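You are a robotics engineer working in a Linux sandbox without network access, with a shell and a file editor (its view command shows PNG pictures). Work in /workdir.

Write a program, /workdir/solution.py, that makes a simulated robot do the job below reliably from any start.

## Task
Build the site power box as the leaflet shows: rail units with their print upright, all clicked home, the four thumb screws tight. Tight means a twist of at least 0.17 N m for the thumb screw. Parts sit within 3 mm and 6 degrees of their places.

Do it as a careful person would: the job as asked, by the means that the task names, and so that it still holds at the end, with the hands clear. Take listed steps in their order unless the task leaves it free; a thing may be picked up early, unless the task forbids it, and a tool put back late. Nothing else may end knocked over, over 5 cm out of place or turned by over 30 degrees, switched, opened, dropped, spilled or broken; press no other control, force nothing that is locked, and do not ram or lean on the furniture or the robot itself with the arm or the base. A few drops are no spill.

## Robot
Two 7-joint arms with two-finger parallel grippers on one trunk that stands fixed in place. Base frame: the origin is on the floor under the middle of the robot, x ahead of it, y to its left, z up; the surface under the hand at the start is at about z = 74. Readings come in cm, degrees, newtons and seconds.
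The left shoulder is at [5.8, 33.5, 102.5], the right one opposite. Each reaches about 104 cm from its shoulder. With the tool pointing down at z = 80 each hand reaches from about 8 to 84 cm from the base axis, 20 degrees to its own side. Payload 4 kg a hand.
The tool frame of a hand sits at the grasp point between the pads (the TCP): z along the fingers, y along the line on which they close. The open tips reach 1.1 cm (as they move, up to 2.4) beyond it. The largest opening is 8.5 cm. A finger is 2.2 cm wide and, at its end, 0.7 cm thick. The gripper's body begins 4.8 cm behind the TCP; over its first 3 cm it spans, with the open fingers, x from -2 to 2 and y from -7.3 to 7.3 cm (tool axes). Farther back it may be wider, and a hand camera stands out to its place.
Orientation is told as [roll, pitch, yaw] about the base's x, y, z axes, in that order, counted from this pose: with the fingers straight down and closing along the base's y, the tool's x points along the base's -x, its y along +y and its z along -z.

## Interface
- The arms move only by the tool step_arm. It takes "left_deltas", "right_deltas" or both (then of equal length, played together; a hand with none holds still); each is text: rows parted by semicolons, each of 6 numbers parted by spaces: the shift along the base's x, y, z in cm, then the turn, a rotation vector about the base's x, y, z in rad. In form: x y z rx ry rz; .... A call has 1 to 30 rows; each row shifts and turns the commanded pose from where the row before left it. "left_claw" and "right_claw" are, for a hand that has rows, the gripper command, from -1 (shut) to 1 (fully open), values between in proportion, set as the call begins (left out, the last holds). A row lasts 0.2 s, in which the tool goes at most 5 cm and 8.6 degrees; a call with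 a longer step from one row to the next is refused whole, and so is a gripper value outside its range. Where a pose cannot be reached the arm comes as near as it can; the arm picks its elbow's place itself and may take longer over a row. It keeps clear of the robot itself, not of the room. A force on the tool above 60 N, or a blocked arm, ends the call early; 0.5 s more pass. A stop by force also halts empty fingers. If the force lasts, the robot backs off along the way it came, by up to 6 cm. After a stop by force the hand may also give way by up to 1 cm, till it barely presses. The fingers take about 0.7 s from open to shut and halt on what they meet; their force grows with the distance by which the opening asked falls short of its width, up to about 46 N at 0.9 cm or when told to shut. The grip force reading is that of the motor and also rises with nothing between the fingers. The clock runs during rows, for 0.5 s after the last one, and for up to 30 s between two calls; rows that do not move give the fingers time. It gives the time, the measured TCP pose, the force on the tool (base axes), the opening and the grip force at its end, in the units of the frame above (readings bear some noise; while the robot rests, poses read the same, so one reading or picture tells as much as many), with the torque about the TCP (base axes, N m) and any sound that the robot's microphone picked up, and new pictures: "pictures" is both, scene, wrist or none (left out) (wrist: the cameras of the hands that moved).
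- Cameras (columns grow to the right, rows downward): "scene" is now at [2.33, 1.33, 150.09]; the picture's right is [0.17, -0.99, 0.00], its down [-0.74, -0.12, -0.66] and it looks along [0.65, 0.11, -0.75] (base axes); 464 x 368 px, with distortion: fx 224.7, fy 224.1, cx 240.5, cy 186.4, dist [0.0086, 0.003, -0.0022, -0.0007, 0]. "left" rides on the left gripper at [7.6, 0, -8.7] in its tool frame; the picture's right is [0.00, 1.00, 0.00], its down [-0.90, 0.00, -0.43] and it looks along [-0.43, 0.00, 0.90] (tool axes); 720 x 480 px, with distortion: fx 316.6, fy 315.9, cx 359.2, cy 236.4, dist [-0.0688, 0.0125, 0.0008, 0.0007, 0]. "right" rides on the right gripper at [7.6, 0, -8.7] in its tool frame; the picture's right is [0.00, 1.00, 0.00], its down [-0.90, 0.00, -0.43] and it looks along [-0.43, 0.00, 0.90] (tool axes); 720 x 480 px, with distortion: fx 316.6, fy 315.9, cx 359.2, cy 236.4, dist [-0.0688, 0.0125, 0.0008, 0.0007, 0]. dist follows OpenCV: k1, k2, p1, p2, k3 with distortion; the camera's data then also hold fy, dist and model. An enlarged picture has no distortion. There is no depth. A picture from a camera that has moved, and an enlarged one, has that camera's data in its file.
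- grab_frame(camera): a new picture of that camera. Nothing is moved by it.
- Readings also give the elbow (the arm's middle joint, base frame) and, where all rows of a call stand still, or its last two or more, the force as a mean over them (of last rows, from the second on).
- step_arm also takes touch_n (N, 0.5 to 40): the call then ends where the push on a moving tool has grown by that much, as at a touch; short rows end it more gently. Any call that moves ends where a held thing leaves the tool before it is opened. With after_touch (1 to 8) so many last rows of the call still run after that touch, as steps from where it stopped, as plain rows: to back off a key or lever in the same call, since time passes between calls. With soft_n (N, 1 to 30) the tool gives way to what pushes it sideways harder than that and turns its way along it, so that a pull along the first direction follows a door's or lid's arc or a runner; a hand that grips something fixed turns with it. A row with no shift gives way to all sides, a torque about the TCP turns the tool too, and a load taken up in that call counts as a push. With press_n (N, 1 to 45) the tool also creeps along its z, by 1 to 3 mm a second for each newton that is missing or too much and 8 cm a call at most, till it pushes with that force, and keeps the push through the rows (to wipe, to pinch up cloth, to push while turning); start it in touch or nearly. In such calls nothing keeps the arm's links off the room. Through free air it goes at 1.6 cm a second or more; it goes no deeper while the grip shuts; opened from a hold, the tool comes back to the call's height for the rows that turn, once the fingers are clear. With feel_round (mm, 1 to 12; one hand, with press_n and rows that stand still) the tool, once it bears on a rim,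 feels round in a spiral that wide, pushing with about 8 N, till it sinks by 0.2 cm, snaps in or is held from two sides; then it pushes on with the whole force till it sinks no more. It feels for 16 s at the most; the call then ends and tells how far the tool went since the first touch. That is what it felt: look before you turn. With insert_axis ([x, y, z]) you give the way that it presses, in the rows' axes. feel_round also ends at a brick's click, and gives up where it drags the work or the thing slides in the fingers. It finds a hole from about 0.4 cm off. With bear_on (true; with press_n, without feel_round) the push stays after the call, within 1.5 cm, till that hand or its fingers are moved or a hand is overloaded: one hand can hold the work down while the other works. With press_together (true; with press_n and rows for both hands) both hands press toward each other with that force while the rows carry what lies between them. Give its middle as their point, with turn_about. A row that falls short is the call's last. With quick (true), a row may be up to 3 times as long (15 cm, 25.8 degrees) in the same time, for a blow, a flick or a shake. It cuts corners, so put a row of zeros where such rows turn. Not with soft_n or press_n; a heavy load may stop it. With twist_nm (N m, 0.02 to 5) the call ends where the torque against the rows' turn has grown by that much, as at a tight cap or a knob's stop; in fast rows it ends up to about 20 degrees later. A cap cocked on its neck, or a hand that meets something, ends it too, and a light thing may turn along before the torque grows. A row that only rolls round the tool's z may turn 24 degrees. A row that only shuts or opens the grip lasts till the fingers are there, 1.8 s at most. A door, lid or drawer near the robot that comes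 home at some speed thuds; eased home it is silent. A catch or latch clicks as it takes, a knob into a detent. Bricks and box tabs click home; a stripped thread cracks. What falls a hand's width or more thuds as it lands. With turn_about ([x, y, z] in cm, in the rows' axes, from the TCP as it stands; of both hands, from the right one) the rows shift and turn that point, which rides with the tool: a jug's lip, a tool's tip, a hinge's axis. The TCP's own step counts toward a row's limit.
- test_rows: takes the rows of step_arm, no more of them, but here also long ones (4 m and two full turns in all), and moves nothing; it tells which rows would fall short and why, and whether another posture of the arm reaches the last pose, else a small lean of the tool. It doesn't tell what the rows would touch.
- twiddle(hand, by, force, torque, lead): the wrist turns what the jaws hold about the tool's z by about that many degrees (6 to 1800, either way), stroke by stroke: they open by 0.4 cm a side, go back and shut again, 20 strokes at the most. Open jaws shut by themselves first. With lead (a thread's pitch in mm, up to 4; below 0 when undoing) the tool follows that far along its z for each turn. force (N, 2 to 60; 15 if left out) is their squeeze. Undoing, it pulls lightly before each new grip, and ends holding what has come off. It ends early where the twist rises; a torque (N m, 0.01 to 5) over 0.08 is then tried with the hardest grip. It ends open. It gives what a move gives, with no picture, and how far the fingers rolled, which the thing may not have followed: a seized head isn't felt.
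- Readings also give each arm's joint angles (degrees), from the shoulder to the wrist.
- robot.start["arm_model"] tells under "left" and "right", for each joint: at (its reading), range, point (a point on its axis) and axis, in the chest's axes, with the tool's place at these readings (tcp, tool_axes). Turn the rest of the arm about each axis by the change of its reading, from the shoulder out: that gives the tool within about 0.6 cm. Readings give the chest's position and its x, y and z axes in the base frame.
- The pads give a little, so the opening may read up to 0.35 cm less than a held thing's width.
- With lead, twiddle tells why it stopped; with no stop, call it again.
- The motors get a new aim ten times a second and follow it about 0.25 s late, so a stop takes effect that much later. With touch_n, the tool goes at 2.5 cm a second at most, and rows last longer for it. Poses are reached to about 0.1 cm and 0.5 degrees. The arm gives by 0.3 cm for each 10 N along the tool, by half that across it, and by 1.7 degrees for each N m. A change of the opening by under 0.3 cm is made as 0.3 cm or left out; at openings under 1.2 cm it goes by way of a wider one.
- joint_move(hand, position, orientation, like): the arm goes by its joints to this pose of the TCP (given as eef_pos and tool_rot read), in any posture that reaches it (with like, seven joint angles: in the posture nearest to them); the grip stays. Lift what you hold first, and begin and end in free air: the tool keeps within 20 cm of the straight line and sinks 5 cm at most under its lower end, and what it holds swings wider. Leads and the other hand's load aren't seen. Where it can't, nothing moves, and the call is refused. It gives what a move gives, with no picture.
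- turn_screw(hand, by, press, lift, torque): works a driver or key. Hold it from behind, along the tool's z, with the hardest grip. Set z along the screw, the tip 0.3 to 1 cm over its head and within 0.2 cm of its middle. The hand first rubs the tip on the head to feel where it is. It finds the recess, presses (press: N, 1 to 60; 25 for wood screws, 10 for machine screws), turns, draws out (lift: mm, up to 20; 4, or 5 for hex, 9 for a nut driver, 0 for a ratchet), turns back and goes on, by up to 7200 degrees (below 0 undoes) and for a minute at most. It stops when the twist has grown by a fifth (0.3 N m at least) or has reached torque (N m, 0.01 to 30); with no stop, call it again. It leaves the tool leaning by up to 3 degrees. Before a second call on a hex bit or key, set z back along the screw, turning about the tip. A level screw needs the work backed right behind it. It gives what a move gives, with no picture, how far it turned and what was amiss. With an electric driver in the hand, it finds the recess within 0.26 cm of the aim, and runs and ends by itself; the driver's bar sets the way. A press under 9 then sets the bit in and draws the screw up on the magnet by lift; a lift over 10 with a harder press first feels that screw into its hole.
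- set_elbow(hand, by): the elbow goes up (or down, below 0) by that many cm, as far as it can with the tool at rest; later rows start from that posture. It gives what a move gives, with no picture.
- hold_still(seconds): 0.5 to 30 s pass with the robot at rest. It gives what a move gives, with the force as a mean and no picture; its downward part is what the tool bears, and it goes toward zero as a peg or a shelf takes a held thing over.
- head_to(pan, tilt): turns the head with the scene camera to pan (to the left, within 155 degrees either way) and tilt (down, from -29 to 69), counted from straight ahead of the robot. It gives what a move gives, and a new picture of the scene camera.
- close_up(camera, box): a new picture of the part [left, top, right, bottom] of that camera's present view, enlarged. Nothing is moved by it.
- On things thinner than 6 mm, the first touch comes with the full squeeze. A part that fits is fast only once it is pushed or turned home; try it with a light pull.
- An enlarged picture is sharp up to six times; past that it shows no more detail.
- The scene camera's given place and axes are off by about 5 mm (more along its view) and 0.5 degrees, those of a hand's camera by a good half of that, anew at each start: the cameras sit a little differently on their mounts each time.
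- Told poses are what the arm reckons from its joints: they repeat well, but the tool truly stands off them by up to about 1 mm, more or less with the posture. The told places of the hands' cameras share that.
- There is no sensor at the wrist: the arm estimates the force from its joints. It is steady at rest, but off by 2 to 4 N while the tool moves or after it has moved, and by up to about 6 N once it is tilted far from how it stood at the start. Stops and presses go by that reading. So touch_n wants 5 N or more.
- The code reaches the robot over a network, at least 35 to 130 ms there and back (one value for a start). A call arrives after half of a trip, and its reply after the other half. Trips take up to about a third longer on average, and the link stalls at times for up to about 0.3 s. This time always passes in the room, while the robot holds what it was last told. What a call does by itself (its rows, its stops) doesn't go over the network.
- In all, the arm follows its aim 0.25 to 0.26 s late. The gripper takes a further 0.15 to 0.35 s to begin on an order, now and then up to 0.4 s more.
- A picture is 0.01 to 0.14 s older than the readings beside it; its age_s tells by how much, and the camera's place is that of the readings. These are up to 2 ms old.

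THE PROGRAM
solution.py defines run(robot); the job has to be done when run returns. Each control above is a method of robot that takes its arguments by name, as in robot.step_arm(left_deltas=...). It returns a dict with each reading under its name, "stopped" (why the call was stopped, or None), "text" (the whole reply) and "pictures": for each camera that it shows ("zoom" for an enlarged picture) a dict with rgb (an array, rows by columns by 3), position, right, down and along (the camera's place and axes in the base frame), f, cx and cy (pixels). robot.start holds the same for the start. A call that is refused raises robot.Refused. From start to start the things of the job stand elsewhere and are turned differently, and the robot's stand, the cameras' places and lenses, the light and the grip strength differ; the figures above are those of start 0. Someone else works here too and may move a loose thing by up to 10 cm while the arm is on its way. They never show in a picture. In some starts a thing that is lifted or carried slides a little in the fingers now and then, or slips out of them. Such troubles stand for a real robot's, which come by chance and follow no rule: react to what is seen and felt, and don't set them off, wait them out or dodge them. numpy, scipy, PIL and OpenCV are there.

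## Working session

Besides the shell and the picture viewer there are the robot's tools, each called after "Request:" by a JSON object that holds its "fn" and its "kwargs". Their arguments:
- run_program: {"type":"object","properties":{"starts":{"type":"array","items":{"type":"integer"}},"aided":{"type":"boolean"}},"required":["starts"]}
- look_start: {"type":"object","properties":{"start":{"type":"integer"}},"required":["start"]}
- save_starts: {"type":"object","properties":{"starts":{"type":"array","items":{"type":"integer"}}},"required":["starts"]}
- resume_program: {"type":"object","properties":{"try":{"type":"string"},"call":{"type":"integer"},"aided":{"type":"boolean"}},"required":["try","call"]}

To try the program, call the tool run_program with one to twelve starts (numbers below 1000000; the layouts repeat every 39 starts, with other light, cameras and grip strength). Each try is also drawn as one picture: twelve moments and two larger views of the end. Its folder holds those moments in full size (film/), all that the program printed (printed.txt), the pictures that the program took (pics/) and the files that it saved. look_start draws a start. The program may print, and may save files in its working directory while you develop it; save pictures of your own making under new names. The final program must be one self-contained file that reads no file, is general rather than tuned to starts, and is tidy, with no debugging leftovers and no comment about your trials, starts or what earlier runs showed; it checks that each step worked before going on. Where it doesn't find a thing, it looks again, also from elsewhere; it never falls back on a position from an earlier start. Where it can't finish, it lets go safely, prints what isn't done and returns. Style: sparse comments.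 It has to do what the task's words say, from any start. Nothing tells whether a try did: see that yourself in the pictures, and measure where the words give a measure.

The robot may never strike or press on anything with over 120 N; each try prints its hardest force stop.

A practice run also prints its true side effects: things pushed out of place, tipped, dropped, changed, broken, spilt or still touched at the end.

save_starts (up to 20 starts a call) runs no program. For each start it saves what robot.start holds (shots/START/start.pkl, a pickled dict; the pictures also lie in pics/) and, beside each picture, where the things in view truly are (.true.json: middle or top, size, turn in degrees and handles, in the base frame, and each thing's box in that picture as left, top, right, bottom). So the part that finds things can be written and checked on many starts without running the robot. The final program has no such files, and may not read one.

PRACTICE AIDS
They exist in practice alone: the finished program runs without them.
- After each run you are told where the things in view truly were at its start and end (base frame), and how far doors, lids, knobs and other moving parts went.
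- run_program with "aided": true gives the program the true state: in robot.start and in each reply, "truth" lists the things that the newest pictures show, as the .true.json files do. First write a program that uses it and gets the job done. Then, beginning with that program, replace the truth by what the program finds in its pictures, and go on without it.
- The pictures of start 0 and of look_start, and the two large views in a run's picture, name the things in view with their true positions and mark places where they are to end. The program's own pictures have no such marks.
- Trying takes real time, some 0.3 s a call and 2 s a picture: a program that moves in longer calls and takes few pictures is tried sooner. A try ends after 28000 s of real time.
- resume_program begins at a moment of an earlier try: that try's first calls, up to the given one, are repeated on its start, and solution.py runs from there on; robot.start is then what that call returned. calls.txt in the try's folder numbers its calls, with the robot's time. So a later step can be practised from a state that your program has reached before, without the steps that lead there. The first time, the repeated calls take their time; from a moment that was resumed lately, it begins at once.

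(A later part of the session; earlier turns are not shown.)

```bash
cd /workdir; cat src/50_plan.py
```

```text
# ---------------------------------------------------------------- planning

class Move(NamedTuple):
    """Take a thing with an arm and a grasp, and put it at a place: in an anchor's frame, on the table, or (None) wherever it can go."""
    cost: float
    thing: Thing
    arm: Arm = None
    grasp: Grasp = None
    place: np.ndarray = None
    anchor: Thing = None

    @property
    def goal(self):
        return self.place if self.anchor is None else self.anchor.pose @ self.place

    @property
    def tool(self):
        return self.thing.pose @ self.grasp.tool

    @contextmanager
    def shunned_on_failure(self):
        try:
            yield
        except Failed:
            self.thing.shunned.append((self.arm, self.grasp.family))
            raise


def upright(at):
    return at[2, 2] > 0.9


def standoff(tool):
    return raised(backed(tool, 3), 5)


class Planner:
    """Finds the next move that brings one thing nearer to its seat in the case; a bold one also tries awkward ways."""

    def __init__(self, scene, arms, thing, seat, *ignored, bold=False):
        self.scene, self.arms, self.thing, self.kind, self.seat = scene, arms, thing, thing.kind, seat
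        self.bold, self.steepest = bold or thing.astray, 76 if bold else 61
        self.grasps, self.relief = grasps_of(thing.kind, self.bold), scene.relief(thing, *ignored)

    def costs(self, at, wanted=True, lift=6.0, ease=45, steepest=None, slant=0.2):
        """What it costs each arm to hold the thing at a pose with each grasp."""
        tools = at @ self.grasps.tools
        chosen = np.flatnonzero(wanted & (tilt(tools) < (steepest or self.steepest)) & (np.abs(tools[:, 2, 1]) < slant))
        chosen = chosen[has_room(tools[chosen], self.grasps.widths[chosen], self.grasps.openings[chosen], self.relief)]
        costs, tools = np.full((len(self.arms), len(tools)), np.inf), tools[chosen]
        for k, arm in enumerate(self.arms):
            costs[k, chosen] = arm.kinematics.strain(raised(tools[:, None], [0, lift])).mean(1) + (tilt(tools) / ease) ** 2 + 8 * tools[:, 2, 1] ** 2
        return costs

    def leading(self, costs, count):
        """Marks the cheapest few grasps of each family."""
        costs, marked = costs.min(0), np.zeros(costs.shape[1], bool)
        for family in np.unique(self.grasps.families[np.isfinite(costs)]):
            members = np.flatnonzero((self.grasps.families == family) & np.isfinite(costs))
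            marked[members[np.argsort(costs[members])[:count]]] = True
        return marked

    @cached_property
    def taking(self):
        tools = standoff(self.thing.pose @ self.grasps.tools)
        way = [np.minimum(distance(arm.aim, tools) / 8, 1) + np.minimum(angle(arm.aim, tools) / 60, 1) for arm in self.arms]
        lift = self.relief.lacking(self.thing.pose, bulk_points(self.kind), 3) + 1
        costs = self.costs(self.thing.pose, lift=lift, slant=0.72 if self.thing.astray else 0.2) + self.grasps.costs + np.array(way)
        for arm, family in self.thing.shunned:
            costs[self.arms.index(arm), self.grasps.families == family] += 4
        return costs

    def seating(self, place, wanted=True, anchor=None):
        at = (anchor or self.scene.case).pose @ place
        lift = self.relief.lacking(at, bulk_points(self.kind), 2)
        sideways = np.degrees(np.arccos(-(at @ self.grasps.tools @ self.arms[0].mount)[:, 2, 2]))
        return self.costs(at, wanted, lift, *((45, None) if self.kind is SCREW else (18, 31 + 15 * self.bold))) + (np.maximum(sideways - 55, 0) / 12) ** 2

    def cheapest(self, costs, place, anchor=None):
        arm, grasp = np.unravel_index(costs.argmin(), costs.shape)
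        return Move(costs[arm, grasp], self.thing, self.arms[arm], self.grasps[grasp], place, anchor)

    def direct(self):
        wanted = self.leading(self.taking, 4) if self.kind is SCREW else np.isfinite(self.taking).any(0)
        places = self.seat @ self.kind.same
        return min((self.cheapest(self.taking + self.seating(place, wanted), place, self.scene.case) for place in places), key=lambda m: m.cost)

    def onward(self, rest):
        """For each arm and grasp: the cost of the move after the thing has been put down in a rest."""
        if upright(rest) or self.kind is SCREW:
            wanted = np.abs((rest @ self.grasps.tools)[:, 2, 1]) < 0.2
            return np.min([self.seating(place, wanted) for place in self.seat @ self.kind.same], 0) + self.grasps.costs
        tools = self.kind.rests[0] @ self.grasps.tools
        return np.tile(np.where(tilt(tools) < self.steepest, (tilt(tools) / 45) ** 2 + self.grasps.costs, np.inf), (len(self.arms), 1))

    def free_spots(self, rest, near, spots=None, away=None):
        """Poses on the table with room around them, and what each costs, the handiest first."""
        case = self.scene.case.former if self.scene.case.pose is None else self.scene.case.pose
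        if spots is None:
            places = grid(*[middle + np.arange(7 - half, half - 7, 3.5) for middle, half in zip(self.scene.table, TABLE_HALF)], [0])
            spots = (pose(places)[:, None] @ yawed(heading(case) + np.arange(0, 360, 30)) @ rest).reshape(-1, 4, 4)
        points = apply(spots, bulk_points(self.kind))
        free, roomy = [self.relief.under(points, k).max(1) < TABLE_Z + Relief.MARGINS[k] + 0.05 for k in (2, 3)]
        extra = (distance(spots, near) + distance(spots, case)) / 30 + 1.5 * ~roomy
        if away is not None:
            free &= distance(spots[:, None], away).min(1) > 12 + self.kind.shape.radius
        nearest = np.flatnonzero(free)[np.argsort(extra[free])][:1500]
        return spots[nearest], extra[nearest]

    def stow(self, arm):
        """Where an arm can set down what it holds: in a rest, or else just as it hangs from the upright hand."""
        hanging = self.kind.lowered(pose(rotation=DOWN) @ arm.hold)
        hanging = raised(hanging, max(0, TABLE_Z + 0.3 + fingertip(arm.grasp.width) - (hanging @ inv(arm.hold))[2, 3]))
        rests, moves = (self.kind.rests[self.kind is SCREW:, None] @ self.kind.alike).reshape(-1, 4, 4), []
        for rest, penalty in [(rest, 2 * (not upright(rest))) for rest in rests] + [(hanging, 15)]:
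            spots, extra = self.free_spots(rest, arm.aim)
            tools = spots @ inv(arm.hold)
            costs = extra + penalty + arm.kinematics.strain(raised(tools, 3)) + (tilt(tools) / 45) ** 2 + angle(arm.aim, tools) / 60
            best = np.argsort(costs)[:100]
            best = best[(tilt(tools[best]) < 70) & has_room(tools[best], arm.grasp.width, arm.grasp.opening, self.relief, 0.1)]
            moves += [Move(costs[k], self.thing, arm, arm.grasp, spots[k]) for k in best[:1] if np.isfinite(costs[k])]
        if not moves:
            raise Failed(f"there is no room for the {self.kind.name}")
        return min(moves, key=lambda m: m.cost)

    def via(self, rest, spots=None, away=None):
        """The best move to a free spot on the table from which the thing can go on."""
        onward = self.onward(rest)
        spots, extra = self.free_spots(rest, self.thing.pose, spots, away)
        legs, hopes = [], extra
        tips = backed(rest @ self.grasps.tools, -fingertip(self.grasps.widths))
        sound = (tilt(tips) < self.steepest) & (np.abs(tips[:, 2, 1]) < 0.2) & (tips[:, 2, 3] - 1.1 * np.abs(tips[:, 2, 0]) > TABLE_Z + Relief.MARGINS[0])
        for costs in (self.taking, onward):
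            costs = np.where(sound, costs, np.inf)
            legs.append((costs, self.leading(costs, 8)))
            hope = np.full(len(spots), np.inf)
            for k, arm in enumerate(self.arms):
                best = np.flatnonzero(self.leading(costs[k:k + 1], 1))
                best = best[np.argsort(costs[k, best])[:8]]
                if len(best) and len(spots):
                    there = raised(spots[:, None] @ self.grasps.tools[best], 4)
                    hope = np.minimum(hope, (arm.kinematics.strain(there) + (tilt(there) / 45) ** 2 + costs[k, best]).min(1))
            hopes = hopes + hope
        best = Move(np.inf, self.thing)
        for k in np.argsort(hopes)[:120]:
            if hopes[k] > best.cost - 0.3 or not np.isfinite(hopes[k]):
                break
            first, second = [costs + self.costs(spots[k], wanted) for costs, wanted in legs]
            best = min(best, self.cheapest(first + second.min() + extra[k], spots[k]), key=lambda m: m.cost)
        return best

    def drag(self):
        """Slides the thing under the shut fingertips to the nearest spot at which it can be taken."""
        thing, yaws = self.thing, heading(self.scene.case.pose) + np.arange(0, 360, 30)
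        corners = apply(thing.pose, self.kind.shape.corners)
        top = corners[corners[:, 2] > corners[:, 2].max() - 0.05].mean(0)
        tools = backed(pose(top, (turn("z", yaws)[:, None] @ turn("y", spaced(-30, 30, 7.5)) @ DOWN).reshape(-1, 3, 3)), fingertip(0))
        tools = raised(tools, 1.1 * np.abs(tools[:, 2, 0]))
        for length in (3, 6, 10, 15):
            moves = []
            for direction in turn("z", yaws) @ X:
                way = pose(np.outer(spaced(0, length, 1.0), direction))
                on_table = np.all(np.abs((top + length * direction)[:2] - self.scene.table) < TABLE_HALF - 6)
                if on_table and self.relief.lacking(way[1:] @ thing.pose, self.kind.shape.surface(250)[0], 0).max() < 0.3:
                    paths, there = way[:, None] @ tools, way[-1] @ thing.pose
                    clear = has_room(paths.reshape(-1, 4, 4), 0.0, 0.0, self.relief).reshape(len(way), -1).all(0)
                    efforts = np.where(clear, [arm.kinematics.strain(paths).max(0) + tilt(tools) / 10 for arm in self.arms], np.inf)
                    arm, k = np.unravel_index(efforts.argmin(), efforts.shape)
                    if np.isfinite(efforts[arm, k]):
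                        touch = Grasp(inv(thing.pose) @ tools[k], 0.0, 0.0, 0.0, -1)
                        moves.append(Move(efforts[arm, k] + self.costs(there).min(), thing, self.arms[arm], touch, there))
            if moves and np.isfinite((best := min(moves, key=lambda m: m.cost)).cost):
                return best
        return Move(np.inf, thing)

    def move(self, earlier=None):
        """Straight to the seat if that can be done well, else by way of the table."""
        thing, kind = self.thing, self.kind
        direct = self.direct() if thing.pose[2, 2] > 0.2 or kind is SCREW else Move(np.inf, thing)
        if direct.cost < 12 + 4 * thing.handled and (thing.oriented or not thing.astray):
            return direct
        if earlier is not None and earlier.anchor is None and earlier.place is not None and earlier.grasp.width:
            again = self.via(kind.settled(earlier.place), earlier.place[None])
            if again.cost < earlier.cost + 2:
                return again
        moves = [direct._replace(cost=direct.cost + 10 * (not thing.oriented))] + ([] if kind is SCREW else [self.via(kind.rests[0])])
        if min(m.cost for m in moves) > 28 and thing.astray:
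            moves.append(self.cheapest(self.taking + 25, None))
        elif min(m.cost for m in moves) > 28 and not upright(thing.pose):
            moves.append(self.via(kind.lowered(thing.pose)))
        return min(moves, key=lambda m: m.cost)


def clearing_move(scene, arms, thing, seat, bold):
    """A move that takes away a neighbour which is in the way of a thing or of its seat, or None."""
    def possible(without):
        return np.isfinite(Planner(scene, arms, thing, seat, *without, bold=bold).move().cost)

    ends = np.array([thing.pose, scene.case.pose @ seat])
    loose = [t for t in scene.known if t is not thing and t.kind.holds]
    near = sorted(loose, key=lambda t: distance(ends, t.pose).min() - t.kind.shape.radius)[:5]
    if possible(near):
        for neighbour in [n for n in near if not possible([t for t in near if t is not n])] or near:
            kind = neighbour.kind
            planner = Planner(scene, arms, neighbour, pose(dict(STEPS)[kind]), bold=bold)
            for rest in [kind.rests[0]] * (kind is not SCREW) + [kind.lowered(neighbour.pose)]:
                move = planner.via(rest, away=ends)
                if np.isfinite(move.cost):
                    return move


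def next_move(scene, arms, things, seat, earlier=None):
    """The best next move for one of several like things; failing that, one that clears a neighbour away or drags a thing free."""
    for bold in (False, True):
        best = min((Planner(scene, arms, thing, seat, bold=bold).move(earlier) for thing in things), key=lambda m: m.cost)
        if np.isfinite(best.cost):
            return best
        for thing in things:
            if move := clearing_move(scene, arms, thing, seat, bold):
                return move
    best = min((Planner(scene, arms, thing, seat).drag() for thing in things), key=lambda m: m.cost)
    if np.isfinite(best.cost):
        return best
    raise Failed(f"no way to take the {things[0].kind.name}")


def best_stroke(scene, arms, screw, seat):
    """An arm and its clockwise stroke about a standing screw, as tool poses in the case's frame; the hand leans if it must."""
    relief, choices = Relief(scene.table, scene.parts(screw)), []
    for arm, lean, height in itertools.product(arms, (0, 15, -15, 30, -30, 45, -45), (2.8, 3.1, 3.4)):
        turns = turn("z", np.arange(0, -540, -7.5)) @ turn("y", lean) @ DOWN
        local = backed(pose(apply(seat, (height + SCREW_TRAVEL) * Z), turns), fingertip(SCREW_HEAD) - 0.8)
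        tools = scene.case.pose @ local
        strain = np.maximum(arm.kinematics.strain(tools), arm.kinematics.strain(raised(tools, 4)))
        for level, points in enumerate(hand_points(SCREW_HEAD + 0.8, SCREW_HEAD + 1)):
            strain[relief.lacking(tools, points, level) > 0] = np.inf
        for count in (7, 10, 13, 19, 25):
            costs = np.lib.stride_tricks.sliding_window_view(strain, count).max(1) + 70 / count + abs(lean) / 12 + 3 * height
            choices.append((costs.min() + (arm is not arms[0]), arm, local[costs.argmin():][:count:1 if lean else 3]))
    cost, arm, stroke = min(choices, key=lambda choice: choice[0])
    if not np.isfinite(cost):
        raise Failed("a thumb screw is out of reach")
    return arm, stroke
```

```bash
cd /workdir; cat src/60_job.py
```

```text
# ---------------------------------------------------------------- the job

AHEAD, AT_HAND = (150, 10, 570, 290), (70, 10, 650, 397)
WIDE_VIEWS = [(-19, 16), (-19, 45), (7, 45), (7, 16)]
CLOSE_VIEWS = [(-22, 11), (-22, 32), (-22, 53), (0, 53), (0, 32), (0, 11), (20, 11), (20, 32), (20, 53)]
ROUND_VIEWS = [(40, range(90, 271, 30), (0, 25, 45)), (33, (100, 115, 130), (45,)), (33, (230, 245, 260), (45,))]
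CLICKING = RAIL_UNITS + OUTLETS + [WINDOW]
TIGHT = 0.22


class Job:
    def __init__(self, robot):
        readings = dict(robot.start)
        self.arms = [Arm(robot, name, readings) for name in HANDS]
        self.scene = Scene(table_middle(robot.start["pictures"]["scene"]))
        self.active = self.arms[0]

    def park(self, arm):
        arm.travel(pose((36, 48 * arm.kinematics.side, 105), turn("z", 180) @ DOWN), self.scene.relief(), opening=WIDEST)

    def use(self, arm):
        if self.active is not arm:
            self.park(self.active)
        self.active = arm

    # ------------------------------------------------------------ looking

    def overlook(self, point, far, arms=None, yaws=range(90, 271, 30), leans=(0, 25, 45)):
        """A picture of a point from far cm away, or None if there is no way there."""
        choices = []
        for arm in arms or self.arms:
            turns = pose(rotation=(turn("z", yaws)[:, None] @ turn("y", leans) @ DOWN).reshape(-1, 3, 3))
            cameras = turns @ arm.mount
            tools = pose(point - far * cameras[:, :3, :3] @ unit(np.array([0, -0.27, 1])) - cameras[:, :3, 3]) @ turns
            costs = arm.kinematics.strain(tools) + angle(arm.aim, tools) / 90 + 3 * (arm is not self.active)
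            choices.append((costs.min(), arm, tools[costs.argmin()]))
        cost, arm, tool = min(choices, key=lambda choice: choice[0])
        if np.isfinite(cost):
            with suppress(Failed):
                self.use(arm)
                arm.travel(tool, self.scene.relief(), opening=WIDEST)
                return arm.picture(AHEAD)

    def sweep(self, arm, views, far):
        """Pictures of the arm's half of the table, one by one."""
        for x, y in views:
            place = np.r_[self.scene.table + (x, y * arm.kinematics.side), TABLE_Z]
            picture = self.overlook(place, far, [arm], [180], [25]) or self.overlook(place, far - 3, [arm])
            if picture:
                yield picture

    def survey(self):
        scene, pictures = self.scene, []
        for arm in self.arms:
            arm.line(raised(arm.aim, max(0, 105 - arm.aim[2, 3])), opening=WIDEST)
        for arm in self.arms[::-1]:
            own = list(self.sweep(arm, WIDE_VIEWS, 48))
            own += filter(None, [self.overlook(np.r_[scene.table - (9, 0), TABLE_Z], 36, [arm], [yaw]) for yaw in (115, 245)])
            arm.camera.balance(own)
            pictures += own
        scene.align(pictures)
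        scene.search(pictures, LARGE, single=True)
        calibrate(pictures, scene.known, [])
        scene.find_leaflet(pictures)
        scene.search(pictures)
        calibrate(pictures, [t for t in scene.known if t.kind not in (LEAFLET, WINDOW, SCREW, BUSBAR)], [])
        if scene.lost:
            self.recover([place for picture in pictures for place in scene.strangers(picture)])

    def rescan(self, place, wanted=()):
        """Looks at a place from above and, while one of the wanted things is missing, from two sides."""
        scene, pictures, focus, missing = self.scene, [], place, wanted
        for far, yaws, leans in ROUND_VIEWS:
            if missing and len(pictures) == 1:
                focus = scene.trace(missing[0], pictures, place)
            if (missing or not pictures) and (picture := self.overlook(np.r_[focus[:2], TABLE_Z + 2], far, None, yaws, leans)):
                pictures.append(picture)
                scene.recheck(pictures)
                scene.search(pictures, levels=[SURE])
                missing = [thing for thing in wanted if thing.pose is None and thing.kind.holds]
        if pictures:
            for thing in missing:
                scene.hunt(thing, pictures, focus)
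            scene.confirm(pictures[0], place)
            scene.search(pictures, levels=[CONVINCING] * 2)

    def recover(self, suspects=()):
        """Looks for lost things: where they were and at unexplained places, then all over the table and in the case."""
        scene, tried = self.scene, []
        for _ in range(3):
            for thing in scene.lost:
                if thing.pose is None and thing.last is not None:
                    place, thing.last = thing.last, None
                    self.rescan(place, [thing])
        for place in suspects:
            if scene.lost and all(np.linalg.norm(place - other) > 8 for other in tried):
                tried.append(place)
                self.rescan(place)
        for arm in sorted(self.arms, key=lambda arm: arm is not self.active):
            views = self.sweep(arm, CLOSE_VIEWS, 36)
            while scene.lost and (picture := next(views, None)):
                scene.recheck([picture])
                scene.search([picture])
                tried += scene.strangers(picture)
        for place in [t.centre for t in scene.known if t is scene.case] + tried[:6]:
            if scene.lost:
                self.rescan(place, scene.lost)
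        for thing in scene.lost:
            thing.last = None

    def find(self, kind):
        """The loose things of a kind; those astray come before the others."""
        scene = self.scene
        if any(t.last is not None for t in scene.lost) or not {kind, CASE} <= {t.kind for t in scene.known}:
            self.recover()
        for wanted in (CASE, kind):
            if not any(t.kind is wanted for t in scene.known):
                raise Failed(f"the {wanted.name} is not to be seen")
        things = [t for t in scene.known if t.kind is kind]
        return [t for t in things if t.astray] or things

    def look(self, arm, focus, slides=SLIDES[:1]):
        """Checks the surroundings of a point from where the hand is; returns the places near it that are unexplained."""
        scene, picture = self.scene, arm.picture(AT_HAND, shadow=1.0)
        carried = self.check_hold(arm, picture, slides) if arm.held else []
        scene.confirm(picture, focus, carried)
        return [place for place in scene.strangers(picture, carried) if np.linalg.norm((place - focus)[:2]) < 10]

    def check_hold(self, arm, picture, slides):
        """Measures how the thing lies in the fingers."""
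        thing, others, pads = arm.held, self.scene.parts(), backed(arm.tool, 1 - fingertip(arm.gap))
        if arm.emptied:
            raise Failed(f"the {thing.kind.name} slipped")
        thing.pose = arm.tool @ arm.hold
        thing.merit = refit(thing, [picture], others, IN_HAND, SLID, pads, slides)
        if thing.merit < BELIED * thing.kind.plainness:
            thing.merit = refit(thing, [picture], others, IN_HAND, SLID, pads, SLIDES)
        thing.oriented = thing.oriented or orient(thing, [picture], others)
        arm.hold = inv(arm.tool) @ thing.pose
        return thing.parts

    def approach(self, kind, seat):
        """Plans a move and checks it from close by until it holds."""
        scene, move, seen, examined = self.scene, None, None, False
        for attempt in range(7):
            things = self.find(kind)
            move = next_move(scene, self.arms, [move.thing] if move and move.thing in things else things, seat, move)
            arm, thing = move.arm, move.thing
            view = arm.within_reach(standoff(move.tool))
            if seen is thing and arm is self.active and (attempt > 3 or distance(arm.aim, view) < 8 and angle(arm.aim, view) < 35):
                return move
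            with move.shunned_on_failure():
                self.use(arm)
                arm.travel(view, self.scene.relief(), [move.tool], WIDEST)
            odd = self.look(arm, thing.centre)
            seen = thing if all(t.last is None for t in scene.lost) else None
            if seen and not examined and (odd or move.anchor is not None and not thing.oriented):
                self.rescan(odd[0] if odd else thing.centre)
                seen, examined = None, True
        raise Failed(f"the {kind.name} could not be made out")

    # ------------------------------------------------------------ handling

    def take(self, move):
        arm, thing, grasp, tool = move.arm, move.thing, move.grasp, move.tool
        along_pads = unit(Z - tool[2, 1] * tool[:3, 1])
        way = [pose(2.5 * along_pads) @ tool] * bool(along_pads[2] < 0.98) + [tool]
        arm.travel(way[0], self.scene.relief(), way, grasp.opening)
        if not all(arm.lower(at, 12, 0.3) for at in way):
            raise Failed(f"the fingers met something at the {thing.kind.name}")
        arm.grip(0.0)
        if not -0.45 < arm.gap - grasp.width < 0.25:
            arm.grip(grasp.opening)
            arm.line(raised(way[0], 2))
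            self.scene.lose(thing, gone=True)
            raise Failed(f"the fingers did not close on the {thing.kind.name}")
        arm.held, arm.hold, arm.grasp, arm.clicked = thing, inv(grasp.tool), grasp, False
        self.scene.things.remove(thing)

    def drag(self, move):
        arm, thing, tool = move.arm, move.thing, move.tool
        shift = move.goal @ inv(thing.pose)
        arm.travel(tool, self.scene.relief(), [shift @ tool], 0.0)
        arm.lower(raised(tool, -0.6), 7, 0)
        if abs(arm.tool[2, 3] - tool[2, 3]) < 0.4:
            pressing = raised(arm.aim, -0.25)
            arm.run([pressing] + glide(pressing, shift @ pressing, 0.6))
            thing.pose = move.goal
        arm.line(raised(arm.aim, 2.5), 0.6)
        thing.handled += 1
        self.scene.lose(thing)

    def release(self, arm):
        thing = arm.held
        thing.pose = arm.tool @ arm.hold
        arm.grip(arm.grasp.opening)
        arm.held = None
        arm.line(raised(arm.aim, 2.5), 1.25)
        return thing

    def leave(self, thing, astray=False):
        """Enters a thing that the hand has let go of among those that lie about."""
        self.scene.things.append(thing)
        thing.astray, thing.trust, thing.handled, thing.shunned = astray, 1, thing.handled + 1, []
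        if astray or thing.kind.at_rest(thing.pose):
            thing.put(thing.pose)
        else:
            self.scene.lose(thing, gone=True)

    def hover(self, move, slides=SLIDES[:1]):
        """Lifts the held thing, brings it straight over its place and returns the tool's pose at that place."""
        arm, scene = move.arm, self.scene
        arm.free(glide(arm.aim, raised(arm.aim, 1.5), 0.75))
        for _ in range(3):
            arm.travel(move.goal @ inv(arm.hold), scene.relief())
            self.look(arm, move.goal[:3, 3], slides)
            if move.anchor is not None and move.anchor.pose is None:
                raise Failed("the case has moved")
            tool = move.goal @ inv(arm.hold)
            above = raised(tool, arm.aim[2, 3] - tool[2, 3])
            if distance(above, arm.aim) < 1 and angle(above, arm.aim) < 6:
                break
        planned = move.goal @ arm.grasp.tool
        slid = distance(tool, planned) > 0.5 or angle(tool, planned) > 5
        if slid and not has_room(tool[None], arm.grasp.width, arm.grasp.opening, scene.relief(), 0.4)[0]:
            raise Failed(f"the {move.thing.kind.name} has slid in the fingers")
        arm.free(glide(arm.aim, above))
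        return tool

    def set_down(self, move):
        arm = move.arm
        tool = self.hover(move)
        if not arm.lower(raised(tool, -0.15), 10, 0.8):
            if not arm.emptied:
                self.scene.block(move.goal)
            raise Failed(f"the {move.thing.kind.name} could not be set down")
        self.leave(self.release(arm))

    def feel_in(self, arm, tool, radius):
        """Lowers the held thing at its place, then at spots around that, until it sinks in."""
        kind = arm.held.kind
        allowed, step = 0.7 if kind in RAIL_UNITS + OUTLETS else 0.32, 0.2 if kind is SCREW else 2.0
        if kind is SCREW:
            arm.lower(raised(tool, 1.3), 10, 0.3)
        for aside in [0 * X, *(turn("z", np.arange(0, 360, 60)) @ X * radius)]:
            spot = pose(aside) @ tool
            if aside.any():
                arm.free([raised(arm.aim, 0.6), raised(spot, arm.aim[2, 3] + 0.6 - spot[2, 3])])
            depth = 0.7 if kind is SCREW else 1.5
            sunk = arm.lower(raised(spot, -depth), 10, depth + allowed, step)
            log("  proud %.2f" % (arm.tool[2, 3] - tool[2, 3]))
            if arm.emptied:
                raise Failed(f"the {kind.name} slipped")
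            if sunk:
                return arm.tool[2, 3] - tool[2, 3] > -0.6 * depth
        return False

    def press_home(self, arm):
        """Presses the held part down; one that should click and does not is pressed harder and tried with a light pull."""
        kind = arm.held.kind
        if kind not in (SCREW, COVER):
            arm.line(raised(arm.aim, -5), 1.0, touch_n=40)
        if kind not in CLICKING or arm.clicked:
            return True
        rest = arm.aim
        arm.run(glide(rest, raised(rest, -1.5), 0.3) + [raised(rest, -1.5), rest])
        if arm.clicked or arm.line(raised(rest, 1), 0.25, touch_n=7)["stopped"]:
            arm.line(rest)
            return True
        return False

    def seat(self, move):
        arm, thing, kind = move.arm, move.thing, move.thing.kind
        twins = move.goal @ kind.same
        home = kind in CLICKING and np.any((distance(twins, thing.pose) < 0.5) & (angle(twins, thing.pose) < 5)) and self.press_home(arm)
        for radius, slides in ((0.15, SLIDES[:1]), (0.3, SLIDES), (0.2, SLIDES)):
            home = home or self.feel_in(arm, self.hover(move, slides), radius) and self.press_home(arm)
        if not home:
            raise Failed(f"the {kind.name} does not go into its place")
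        self.release(arm)

    def run_down(self, arm, stroke):
        """Turns a screw with the full grip: first past the length of its thread, then until a slow twist meets the torque."""
        step = angle(stroke[0], stroke[1])
        for turned in np.arange(0, 2 * SCREW_TURN, step * (len(stroke) - 1)):
            arm.grip(0.0)
            if abs(arm.gap - SCREW_HEAD) > 0.4:
                raise Failed("the fingers did not close on the thumb screw")
            slow = round(22 / step) if turned > SCREW_TURN + 90 else 0
            if slow and "torque" in (arm.line(stroke[slow], 1.7, twist_nm=TIGHT)["stopped"] or ""):
                return
            arm.free(stroke[slow + 1:])
            arm.grip(SCREW_HEAD + 1)
            arm.free(stroke[-2::-1])
        raise Failed("a thumb screw does not tighten")

    def tighten(self, screw, seat):
        scene = self.scene
        arm, stroke = best_stroke(scene, sorted(self.arms, key=lambda arm: arm is not self.active), screw, seat)
        log("NOTE stroke", arm.name, len(stroke), tilt(stroke[0]).round())
        self.use(arm)
        arm.travel(arm.within_reach(standoff(scene.case.pose @ stroke[0])), scene.relief(), scene.case.pose @ stroke, WIDEST)
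        self.look(arm, screw.centre)
        if not self.standing([screw], seat):
            raise Failed("a thumb screw does not stand in its hole")
        stroke = list(scene.case.pose @ stroke)
        arm.travel(stroke[0], scene.relief(), stroke, SCREW_HEAD + 1)
        try:
            if not arm.lower(stroke[0], 12, 0.3):
                raise Failed("the fingers met something at the thumb screw")
            self.run_down(arm, stroke)
        finally:
            arm.grip(SCREW_HEAD + 1)
            arm.line(raised(arm.aim, 3))
        scene.things.remove(screw)

    def standing(self, screws, seat):
        """The screw that stands in a seat, if any."""
        case = self.scene.case.pose
        return next((s for s in screws if case is not None and s.pose is not None and upright(s.pose) and distance(s.pose, case @ seat) < 0.9), None)

    def let_go(self):
        """Frees the hand: sets down what it holds, or notes where that fell."""
        arm, scene = self.active, self.scene
        for attempt in range(4):
            if arm.emptied:
                thing, arm.held = arm.held, None
                thing.pose = pose(np.clip(arm.trail[:3, 3] - arm.tool[:3, 3], -4, 4)) @ arm.tool @ arm.hold
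                scene.things.append(thing)
                scene.lose(thing, gone=True)
                thing.shunned = []
                arm.line(arm.within_reach(raised(arm.aim, 7)))
            with suppress(Failed):
                if arm.held and attempt < 3:
                    self.set_down(Planner(scene, self.arms, arm.held, None).stow(arm))
                elif arm.held:
                    arm.lower(raised(arm.aim, TABLE_Z - arm.aim[2, 3]), 10, 0)
                    self.leave(self.release(arm))

    def advance(self, kind, seat):
        """One move toward fitting a part; tells whether it is fitted."""
        things = self.find(kind)
        if kind is SCREW and (screw := self.standing(things, seat)):
            self.tighten(screw, seat)
            return True
        move = self.approach(kind, raised(seat, SCREW_TRAVEL * (kind is SCREW)))
        if not move.grasp.width:
            self.drag(move)
            return False
        with move.shunned_on_failure():
            self.take(move)
        if move.place is None:
            self.let_go()
        elif move.anchor is None:
            self.set_down(move)
        else:
            self.seat(move)
            if kind is not SCREW:
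                return True
            move.thing.pose = move.goal
            self.leave(move.thing, astray=True)
        return False

    def fit_part(self, kind, seat):
        """Works on a part until it is fitted; after every second mishap it takes a fresh look at the part and the case."""
        scene, troubles = self.scene, []
        for _ in range(18):
            try:
                if self.advance(kind, seat):
                    return scene.case.seated.append((kind, seat))
            except Failed as failure:
                log("FAILED", failure)
                troubles.append(str(failure))
                self.let_go()
                if troubles.count(troubles[-1]) > 4:
                    break
                if len(troubles) % 2 == 0 and not scene.lost:
                    for place in [t.centre for t in scene.known if t.kind in (kind, CASE)]:
                        self.rescan(place)
        raise Failed(troubles[-1] if troubles else f"the {kind.name} could not be brought to its place")

    def undone(self):
        return [f"{kind.name} not {'tight' if kind is SCREW else 'fitted'}" for kind, _ in STEPS[len(self.scene.case.seated):]]


def run(robot):
    job = Job(robot)
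    try:
        job.survey()
        for kind, place in STEPS:
            job.fit_part(kind, pose(place))
    except Failed as failure:
        print(f"Stopped, as {failure}.")
    for arm in job.arms:
        with suppress(Failed):
            job.park(arm)
    print("Not done: " + ", ".join(job.undone()) if job.undone() else "The power box is built.")
```

```bash
cd /workdir; cat src/40_arm.py src/00_head.py
```

```text
# ---------------------------------------------------------------- arms

class Kinematics:
    UPPER, FORE = 42.08, 31.43
    SWIVELS = np.arange(-45.0, 61.0, 15.0)

    def __init__(self, start, hand):
        model = start["arm_model"][hand]
        points = np.array(model["point"]) + start["chest position"]
        self.side = 1 if hand == "left" else -1
        self.signs = np.array([-self.side, 1, self.side, 1, self.side, 1, self.side])
        self.shoulder = np.r_[points[0, :2], points[1, 2]]
        self.hand = np.linalg.norm(np.subtract(model["tcp"], model["point"][5]))
        self.limits = np.array(model["range"])
        self.flange = np.eye(3)
        self.flange = self.chain(model["at"])[0][:3, :3].T @ np.array(model["tool_axes"]).T

    def chain(self, joints):
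        """Tool pose, and each joint's axis and place."""
        frame, place, axes, places = np.eye(3), self.shoulder, [], []
        for k, length in enumerate((0, 0, self.UPPER, 0, self.FORE, 0, self.hand)):
            axes.append(self.signs[k] * frame[:, 1 if k % 2 else 2])
            places.append(place)
            frame = frame @ turn("y" if k % 2 else "z", self.signs[k] * joints[k])
            place = place + length * frame[:, 2]
        return pose(place, frame @ self.flange), np.array(axes), np.array(places)

    def margin(self, joints):
        return np.minimum(joints - self.limits[:, 0], self.limits[:, 1] - joints)

    def solve(self, tools):
        """The best elbow-up posture for each tool pose, and its strain (inf when out of reach)."""
        wrist = backed(tools, self.hand)[..., None, :3, 3]
        length = np.linalg.norm(wrist - self.shoulder, axis=-1, keepdims=True)
        out = (wrist - self.shoulder) / length
        along = (self.UPPER ** 2 - self.FORE ** 2 + length ** 2) / (2 * length)
        aside, swivel = unit(np.cross(Z, out)), np.radians(self.SWIVELS)[:, None]
        bend = np.cos(swivel) * np.cross(out, aside) + self.side * np.sin(swivel) * aside
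        elbow = along * out + np.sqrt(np.maximum(self.UPPER ** 2 - along ** 2, 0)) * bend

        def polar(v):
            return np.degrees(np.arctan2(v[..., 1], v[..., 0])), np.degrees(np.arccos(np.clip(unit(v)[..., 2], -1, 1)))

        j1, j2 = polar(elbow)
        behind = np.sum(elbow[..., :2] * out[..., :2], -1) < 0
        j1, j2 = np.where(behind, j1 - 180 * np.sign(j1), j1), np.where(behind, -j2, j2)
        frame = turn("z", j1) @ turn("y", j2)
        j3, j4 = polar(np.einsum("...ji,...j->...i", frame, length * out - elbow))
        rest = np.swapaxes(frame @ turn("z", j3) @ turn("y", j4), -1, -2) @ tools[..., None, :3, :3] @ self.flange.T
        j5, j6 = polar(rest[..., 2])
        j7 = np.degrees(np.arctan2(rest[..., 2, 1], -rest[..., 2, 0]))
        joints = np.stack([j1, j2, j3, j4, j5, j6, j7], -1) * self.signs
        margin = self.margin(joints)[..., [0, 1, 2, 4, 5, 6]].min(-1)
        slack, outward = self.UPPER + self.FORE - length[..., 0], wrist[..., 1] * self.side
        strain = (((self.SWIVELS - 7) / 35) ** 2 + (np.maximum(30 - margin, 0) / 12) ** 2 + (np.maximum(30 - j6, 0) / 12) ** 2
                  + (np.maximum(np.abs(j5) - j6 - 20, 0) / 40) ** 2
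                  + (np.maximum(5 - slack, 0) / 2) ** 2 + (np.maximum(j4 - 115, 0) / 12) ** 2 + (np.minimum(outward + 8, 0) / 12) ** 2)
        in_the_way = (wrist[..., 0] < 24) & (outward < 45) | (wrist[..., 0] < 12) | (outward < -27)
        strain[(margin < 6) | (slack < 0.8) | (j4 > 136) | (j6 < 10) | in_the_way] = np.inf
        best = strain.argmin(-1)[..., None]
        return np.take_along_axis(joints, best[..., None], -2)[..., 0, :], np.take_along_axis(strain, best, -1)[..., 0]

    def strain(self, tools):
        return self.solve(tools)[1]

    def follow(self, joints, path):
        """The posture after following a path with the least joint motion, or None if a joint runs out."""
        joints = np.array(joints, float)
        for goal in path:
            for _ in range(3):
                tool, axes, places = self.chain(joints)
                jacobian = np.r_[np.cross(axes, tool[:3, 3] - places).T / 100, axes.T]
                error = np.r_[(goal[:3, 3] - tool[:3, 3]) / 100, rotvec(goal[:3, :3] @ tool[:3, :3].T)]
                joints += np.degrees(jacobian.T @ np.linalg.solve(jacobian @ jacobian.T + 1e-5 * np.eye(6), error))
            if self.margin(joints).min() < 2 or np.linalg.norm(error) > 0.005:
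                return None
        return joints


def glide(a, b, step=4.8, extra_turns=0, pivot=0.0):
    """Poses from a to b. The point pivot cm behind the tool goes straight; the roll may go the long way round."""
    a, b = backed(a, pivot), backed(b, pivot)
    swing = rotvec(aligning(a[:3, 2], b[:3, 2]))
    roll = heading((spin(swing) @ a[:3, :3]).T @ b[:3, :3]) + 360 * extra_turns
    n = int(np.ceil(max(distance(a, b), np.hypot(np.degrees(np.linalg.norm(swing)), roll) * 4.8 / 8.3, 1e-3) / step))
    t = np.arange(1, n + 1)[:, None] / n
    return list(backed(pose(a[:3, 3] + t * (b[:3, 3] - a[:3, 3]), spin(t * swing) @ a[:3, :3] @ turn("z", t[:, 0] * roll)), -pivot))


def arch(path, lacking):
    """The lowest arch over a path that gives each pose the height it lacks, in steps as long as a row allows."""
    path = np.array(path)
    heights = path[:, 2, 3] + np.maximum(lacking, 0)
    along = np.arange(len(path))
    points = np.r_[np.c_[along, heights], [[0, 0], [along[-1], 0]]]
    knots = np.sort([k for k in ConvexHull(points).vertices if k < len(path)])
    path[:, 2, 3] = np.interp(along, knots, heights[knots])
    dense = [path[0]] + [at for a, b in zip(path, path[1:]) for at in glide(a, b, 1.0)]
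    kept = dense[:1]
    for at, following in zip(dense[1:], dense[2:]):
        if distance(kept[-1], following) > 4.9 or angle(kept[-1], following) > 8.4:
            kept.append(at)
    return kept + dense[-1:]


class Arm:
    def __init__(self, robot, name, readings):
        self.robot, self.name, self.readings = robot, name, readings
        self.kinematics, self.camera = Kinematics(robot.start, name), Camera()
        self.aim, self.trail, self.opening = self.tool, self.tool, WIDEST
        self.mount = inv(self.tool) @ camera_pose(robot.start["pictures"][name])
        self.held = self.hold = self.grasp = None
        self.clicked = False

    def reading(self, key):
        return np.array(self.readings[f"{self.name}_{key}"], float)

    @property
    def tool(self):
        return pose(self.reading("eef_pos"), Rotation.from_euler("xyz", self.reading("tool_rot"), degrees=True).as_matrix() @ DOWN)

    @property
    def gap(self):
        return float(self.reading("finger_gap"))

    @property
    def emptied(self):
        return self.held is not None and self.gap < self.grasp.width - 0.5

    @property
    def bulk(self):
        """Points all over the hand and what it holds."""
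        points = box_points(sum(hand_boxes(min(self.gap, self.opening), max(self.gap, self.opening)), []), 2.5)
        return np.vstack([points, apply(self.hold, bulk_points(self.held.kind))]) if self.held else points

    def call(self, control, **arguments):
        try:
            reply = getattr(self.robot, control)(**arguments)
        except self.robot.Refused as refusal:
            raise Failed(f"{control} was refused: {refusal}") from refusal
        self.readings.update(reply)
        self.clicked |= any("heard" in line and "snap" in line for line in reply["text"].splitlines())
        return reply

    def run(self, path, opening=None, **options):
        """Plays tool poses as rows and returns the last reply."""
        if opening is not None:
            self.opening = opening
            options[f"{self.name}_claw"] = float(np.clip(2 * opening / WIDEST - 1, -1, 1))
        for first in range(0, len(path), 30):
            steps = list(itertools.pairwise([self.aim] + path[first:first + 30]))
            rows = [np.r_[b[:3, 3] - a[:3, 3], rotvec(b[:3, :3] @ a[:3, :3].T)] for a, b in steps]
            text = ";".join(" ".join(f"{v:.5f}" for v in row) for row in rows)
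            reply = self.call("step_arm", **{f"{self.name}_deltas": text}, **options)
            self.trail, self.aim = self.aim, steps[-1][1]
            if reply["stopped"]:
                way = np.array([at for a, b in steps for at in [a] + glide(a, b, 0.05)])
                self.aim = way[np.argmin(distance(way, self.tool) + angle(way, self.tool) / 10)]
                break
        return reply

    def line(self, goal, step=4.8, **options):
        return self.run(glide(self.aim, goal, step), **options)

    def grip(self, opening):
        return self.run([self.aim], opening=opening)

    def swing(self, goal):
        joints = self.kinematics.solve(goal)[0]
        euler = Rotation.from_matrix(goal[:3, :3] @ DOWN).as_euler("xyz", degrees=True)
        self.call("joint_move", hand=self.name, position=goal[:3, 3].tolist(), orientation=euler.tolist(), like=joints.round(1).tolist())
        self.aim = goal

    def picture(self, box, shadow=0.25):
        reply = self.call("close_up", camera=self.name, box=list(box))
        return Picture(reply["pictures"]["zoom"], self.camera, self.tool, self.gap, shadow)

    def lower(self, goal, force, near, step=2.0):
        """Goes toward goal until the hand is near it or is stopped twice at one place."""
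        stop = None
        while self.line(goal, step, touch_n=force)["stopped"] and not self.emptied and distance(self.tool, goal) > near:
            if stop is not None and distance(stop, self.tool) < 0.3:
                break
            stop = self.tool
        return distance(self.tool, goal) <= near and not self.emptied

    def over(self, line, relief):
        """The rows' poses for a line of poses, lifted where the relief is in the way."""
        path = arch(line, relief.lacking(np.array(line), self.bulk, 3))
        return (glide(line[0], path[0], 3.0) if distance(line[0], path[0]) > 0.1 else []) + path[1:]

    def route(self, start, joints, goal, relief, then):
        """The shortest path over the relief to a pose above goal from which the arm can go on, best without folding the wrist over."""
        paths = [self.over([start] + glide(start, goal, 1.5, extra_turns, self.kinematics.hand), relief) for extra_turns in (0, 1, -1)]
        folding = None
        for path in sorted(paths, key=len):
            reached = self.kinematics.follow(joints, path + [goal, *then])
            if reached is not None and self.comfortable(reached):
                if reached[5] > 0:
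                    return path
                folding = folding or path
        return folding

    def within_reach(self, tool):
        """The pose, drawn toward the shoulder as far as need be."""
        inward = unit((self.kinematics.shoulder - tool[:3, 3]) * (1, 1, 0))
        tools = pose(np.outer([0, 1.5, 3, 4.5], inward)) @ tool
        return tools[np.argmax(np.isfinite(self.kinematics.strain(tools)))]

    def comfortable(self, joints):
        elbow_up = self.kinematics.chain(joints)[2][3, 2] > self.kinematics.shoulder[2] + 2
        return self.kinematics.margin(joints).min() > 4 and elbow_up and abs(joints[2]) < 125 and (joints[5] > -45 or self.held is not None)

    def travel(self, goal, relief, then=(), opening=None):
        """Goes to goal, or as far above it as the relief asks."""
        self.opening = self.opening if opening is None else opening
        for afresh in (False, True):
            if afresh:
                self.unwind(goal, relief, then)
            path = self.route(self.aim, self.reading("joint angles"), goal, relief, then)
            if path is not None:
                self.free(path + path[-1:], opening)
                self.aim = self.tool
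                if distance(self.aim, path[-1]) < 1 and angle(self.aim, path[-1]) < 3:
                    return
        raise Failed(f"the {self.name} arm finds no way")

    def free(self, path, opening=None):
        """Plays a path on which nothing should be met or lost."""
        stopped = self.run(path, opening)["stopped"]
        if stopped or self.emptied:
            raise Failed(f"the {self.name} arm was interrupted: {stopped}")

    def hubs(self, like):
        """High, near poses that are turned much like the given one, the easiest first."""
        level = pose((0, 0, 0), aligning(like[:3, 2], -Z) @ like[:3, :3])
        turns = np.concatenate([yawed([0, -20, 20]) @ level, pose(rotation=like[None, :3, :3])])
        hubs = (pose(grid([42, 50], self.kinematics.side * np.array([5, 20, 35, 50]), [101]))[:, None] @ turns).reshape(-1, 4, 4)
        costs = self.kinematics.strain(hubs) + distance(hubs, like) / 20 + angle(hubs, like) / 40 + (hubs[:, 0, 3] - 42) / 8
        return hubs[np.argsort(costs)[:np.isfinite(costs).sum()]]

    def unwind(self, goal, relief, then):
        """Takes a fresh posture, high above the table, from which goal can be reached."""
        fit_for_goal = (hub for hub in self.hubs(goal)[:12] if self.route(hub, self.kinematics.solve(hub)[0], goal, relief, then))
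        fresh = list(itertools.islice(fit_for_goal, 3))
        if not fresh:
            raise Failed(f"the {self.name} arm finds no way")
        inward = pose((42, self.kinematics.side * np.clip(self.aim[1, 3] * self.kinematics.side, 15, 50), 101), self.aim[:3, :3])
        joints = self.reading("joint angles")
        paths = (self.route(self.aim, joints, hub, relief, ()) for hub in [*self.hubs(self.aim)[:6], inward])
        self.free(next(filter(None, paths), None) or glide(self.aim, raised(self.aim, max(0, 101 - self.aim[2, 3]))))
        for hub in fresh:
            with suppress(Failed):
                return self.swing(hub)
"""Builds the site power box. Lengths are in cm, angles in degrees, poses are 4x4 matrices."""
import copy
import itertools
from contextlib import contextmanager, suppress
from functools import cached_property, lru_cache
from typing import NamedTuple

import cv2
import numpy as np
from scipy.ndimage import gaussian_filter1d
from scipy.spatial import ConvexHull
from scipy.spatial.transform import Rotation

X, Y, Z = np.eye(3)
DOWN = np.diag([-1.0, 1.0, -1.0])
TABLE_Z = 74.0
TABLE_HALF = np.array([35.0, 65.0])
HANDS = ("left", "right")
WIDEST = 8.52


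class Failed(Exception):
    """A step did not work; the caller may look again and retry."""


# ---------------------------------------------------------------- poses

def turn(axis, degrees):
    a = np.radians(np.asarray(degrees, float))
    i, j = {"x": (1, 2), "y": (2, 0), "z": (0, 1)}[axis]
    m = np.zeros(a.shape + (3, 3))
    m[..., 3 - i - j, 3 - i - j] = 1
    m[..., i, i] = m[..., j, j] = np.cos(a)
    m[..., j, i] = np.sin(a)
    m[..., i, j] = -np.sin(a)
    return m


def pose(position=(0, 0, 0), rotation=np.eye(3)):
    position, rotation = np.asarray(position, float), np.asarray(rotation, float)
    m = np.zeros(np.broadcast_shapes(position.shape[:-1], rotation.shape[:-2]) + (4, 4))
    m[..., :3, :3], m[..., :3, 3], m[..., 3, 3] = rotation, position, 1
    return m


def yawed(degrees):
    return pose(rotation=turn("z", degrees))


def inv(m):
    return np.linalg.inv(m)


def apply(m, points):
    offset = m[..., None, :3, 3] if m.ndim > 2 else m[:3, 3]
    return np.asarray(points, float) @ np.swapaxes(m[..., :3, :3], -1, -2) + offset


def raised(m, by):
    return pose(np.multiply.outer(by, Z)) @ m


def backed(m, by):
    return m @ pose(np.multiply.outer(by, -Z))


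def unit(v):
    return v / (np.linalg.norm(v, axis=-1, keepdims=True) + 1e-12)


def rotvec(rotation):
    return Rotation.from_matrix(rotation).as_rotvec()


def spin(vector):
    return Rotation.from_rotvec(vector).as_matrix()


def twist(six):
    return pose(six[:3], spin(six[3:]))


def aligning(a, b):
    """The least turn that takes direction a to direction b."""
    axis = np.cross(a, b)
    if np.linalg.norm(axis) < 1e-6 and a @ b < 0:
        return spin(np.pi * unit(np.cross(a, X if abs(a[0]) < 0.9 else Y)))
    return spin(unit(axis) * np.arctan2(np.linalg.norm(axis), a @ b))


def angle(a, b):
    trace = np.sum(a[..., :3, :3] * b[..., :3, :3], axis=(-1, -2))
    return np.degrees(np.arccos(np.clip((trace - 1) / 2, -1, 1)))


def distance(a, b):
    return np.linalg.norm(a[..., :3, 3] - b[..., :3, 3], axis=-1)


def heading(m):
    return np.degrees(np.arctan2(m[..., 1, 0], m[..., 0, 0]))


def grid(*axes):
    return np.stack(np.meshgrid(*axes, indexing="ij"), -1).reshape(-1, len(axes))


def spaced(low, high, step):
    return np.linspace(low, high, int(np.ceil((high - low) / step - 1e-6)) + 1)
```

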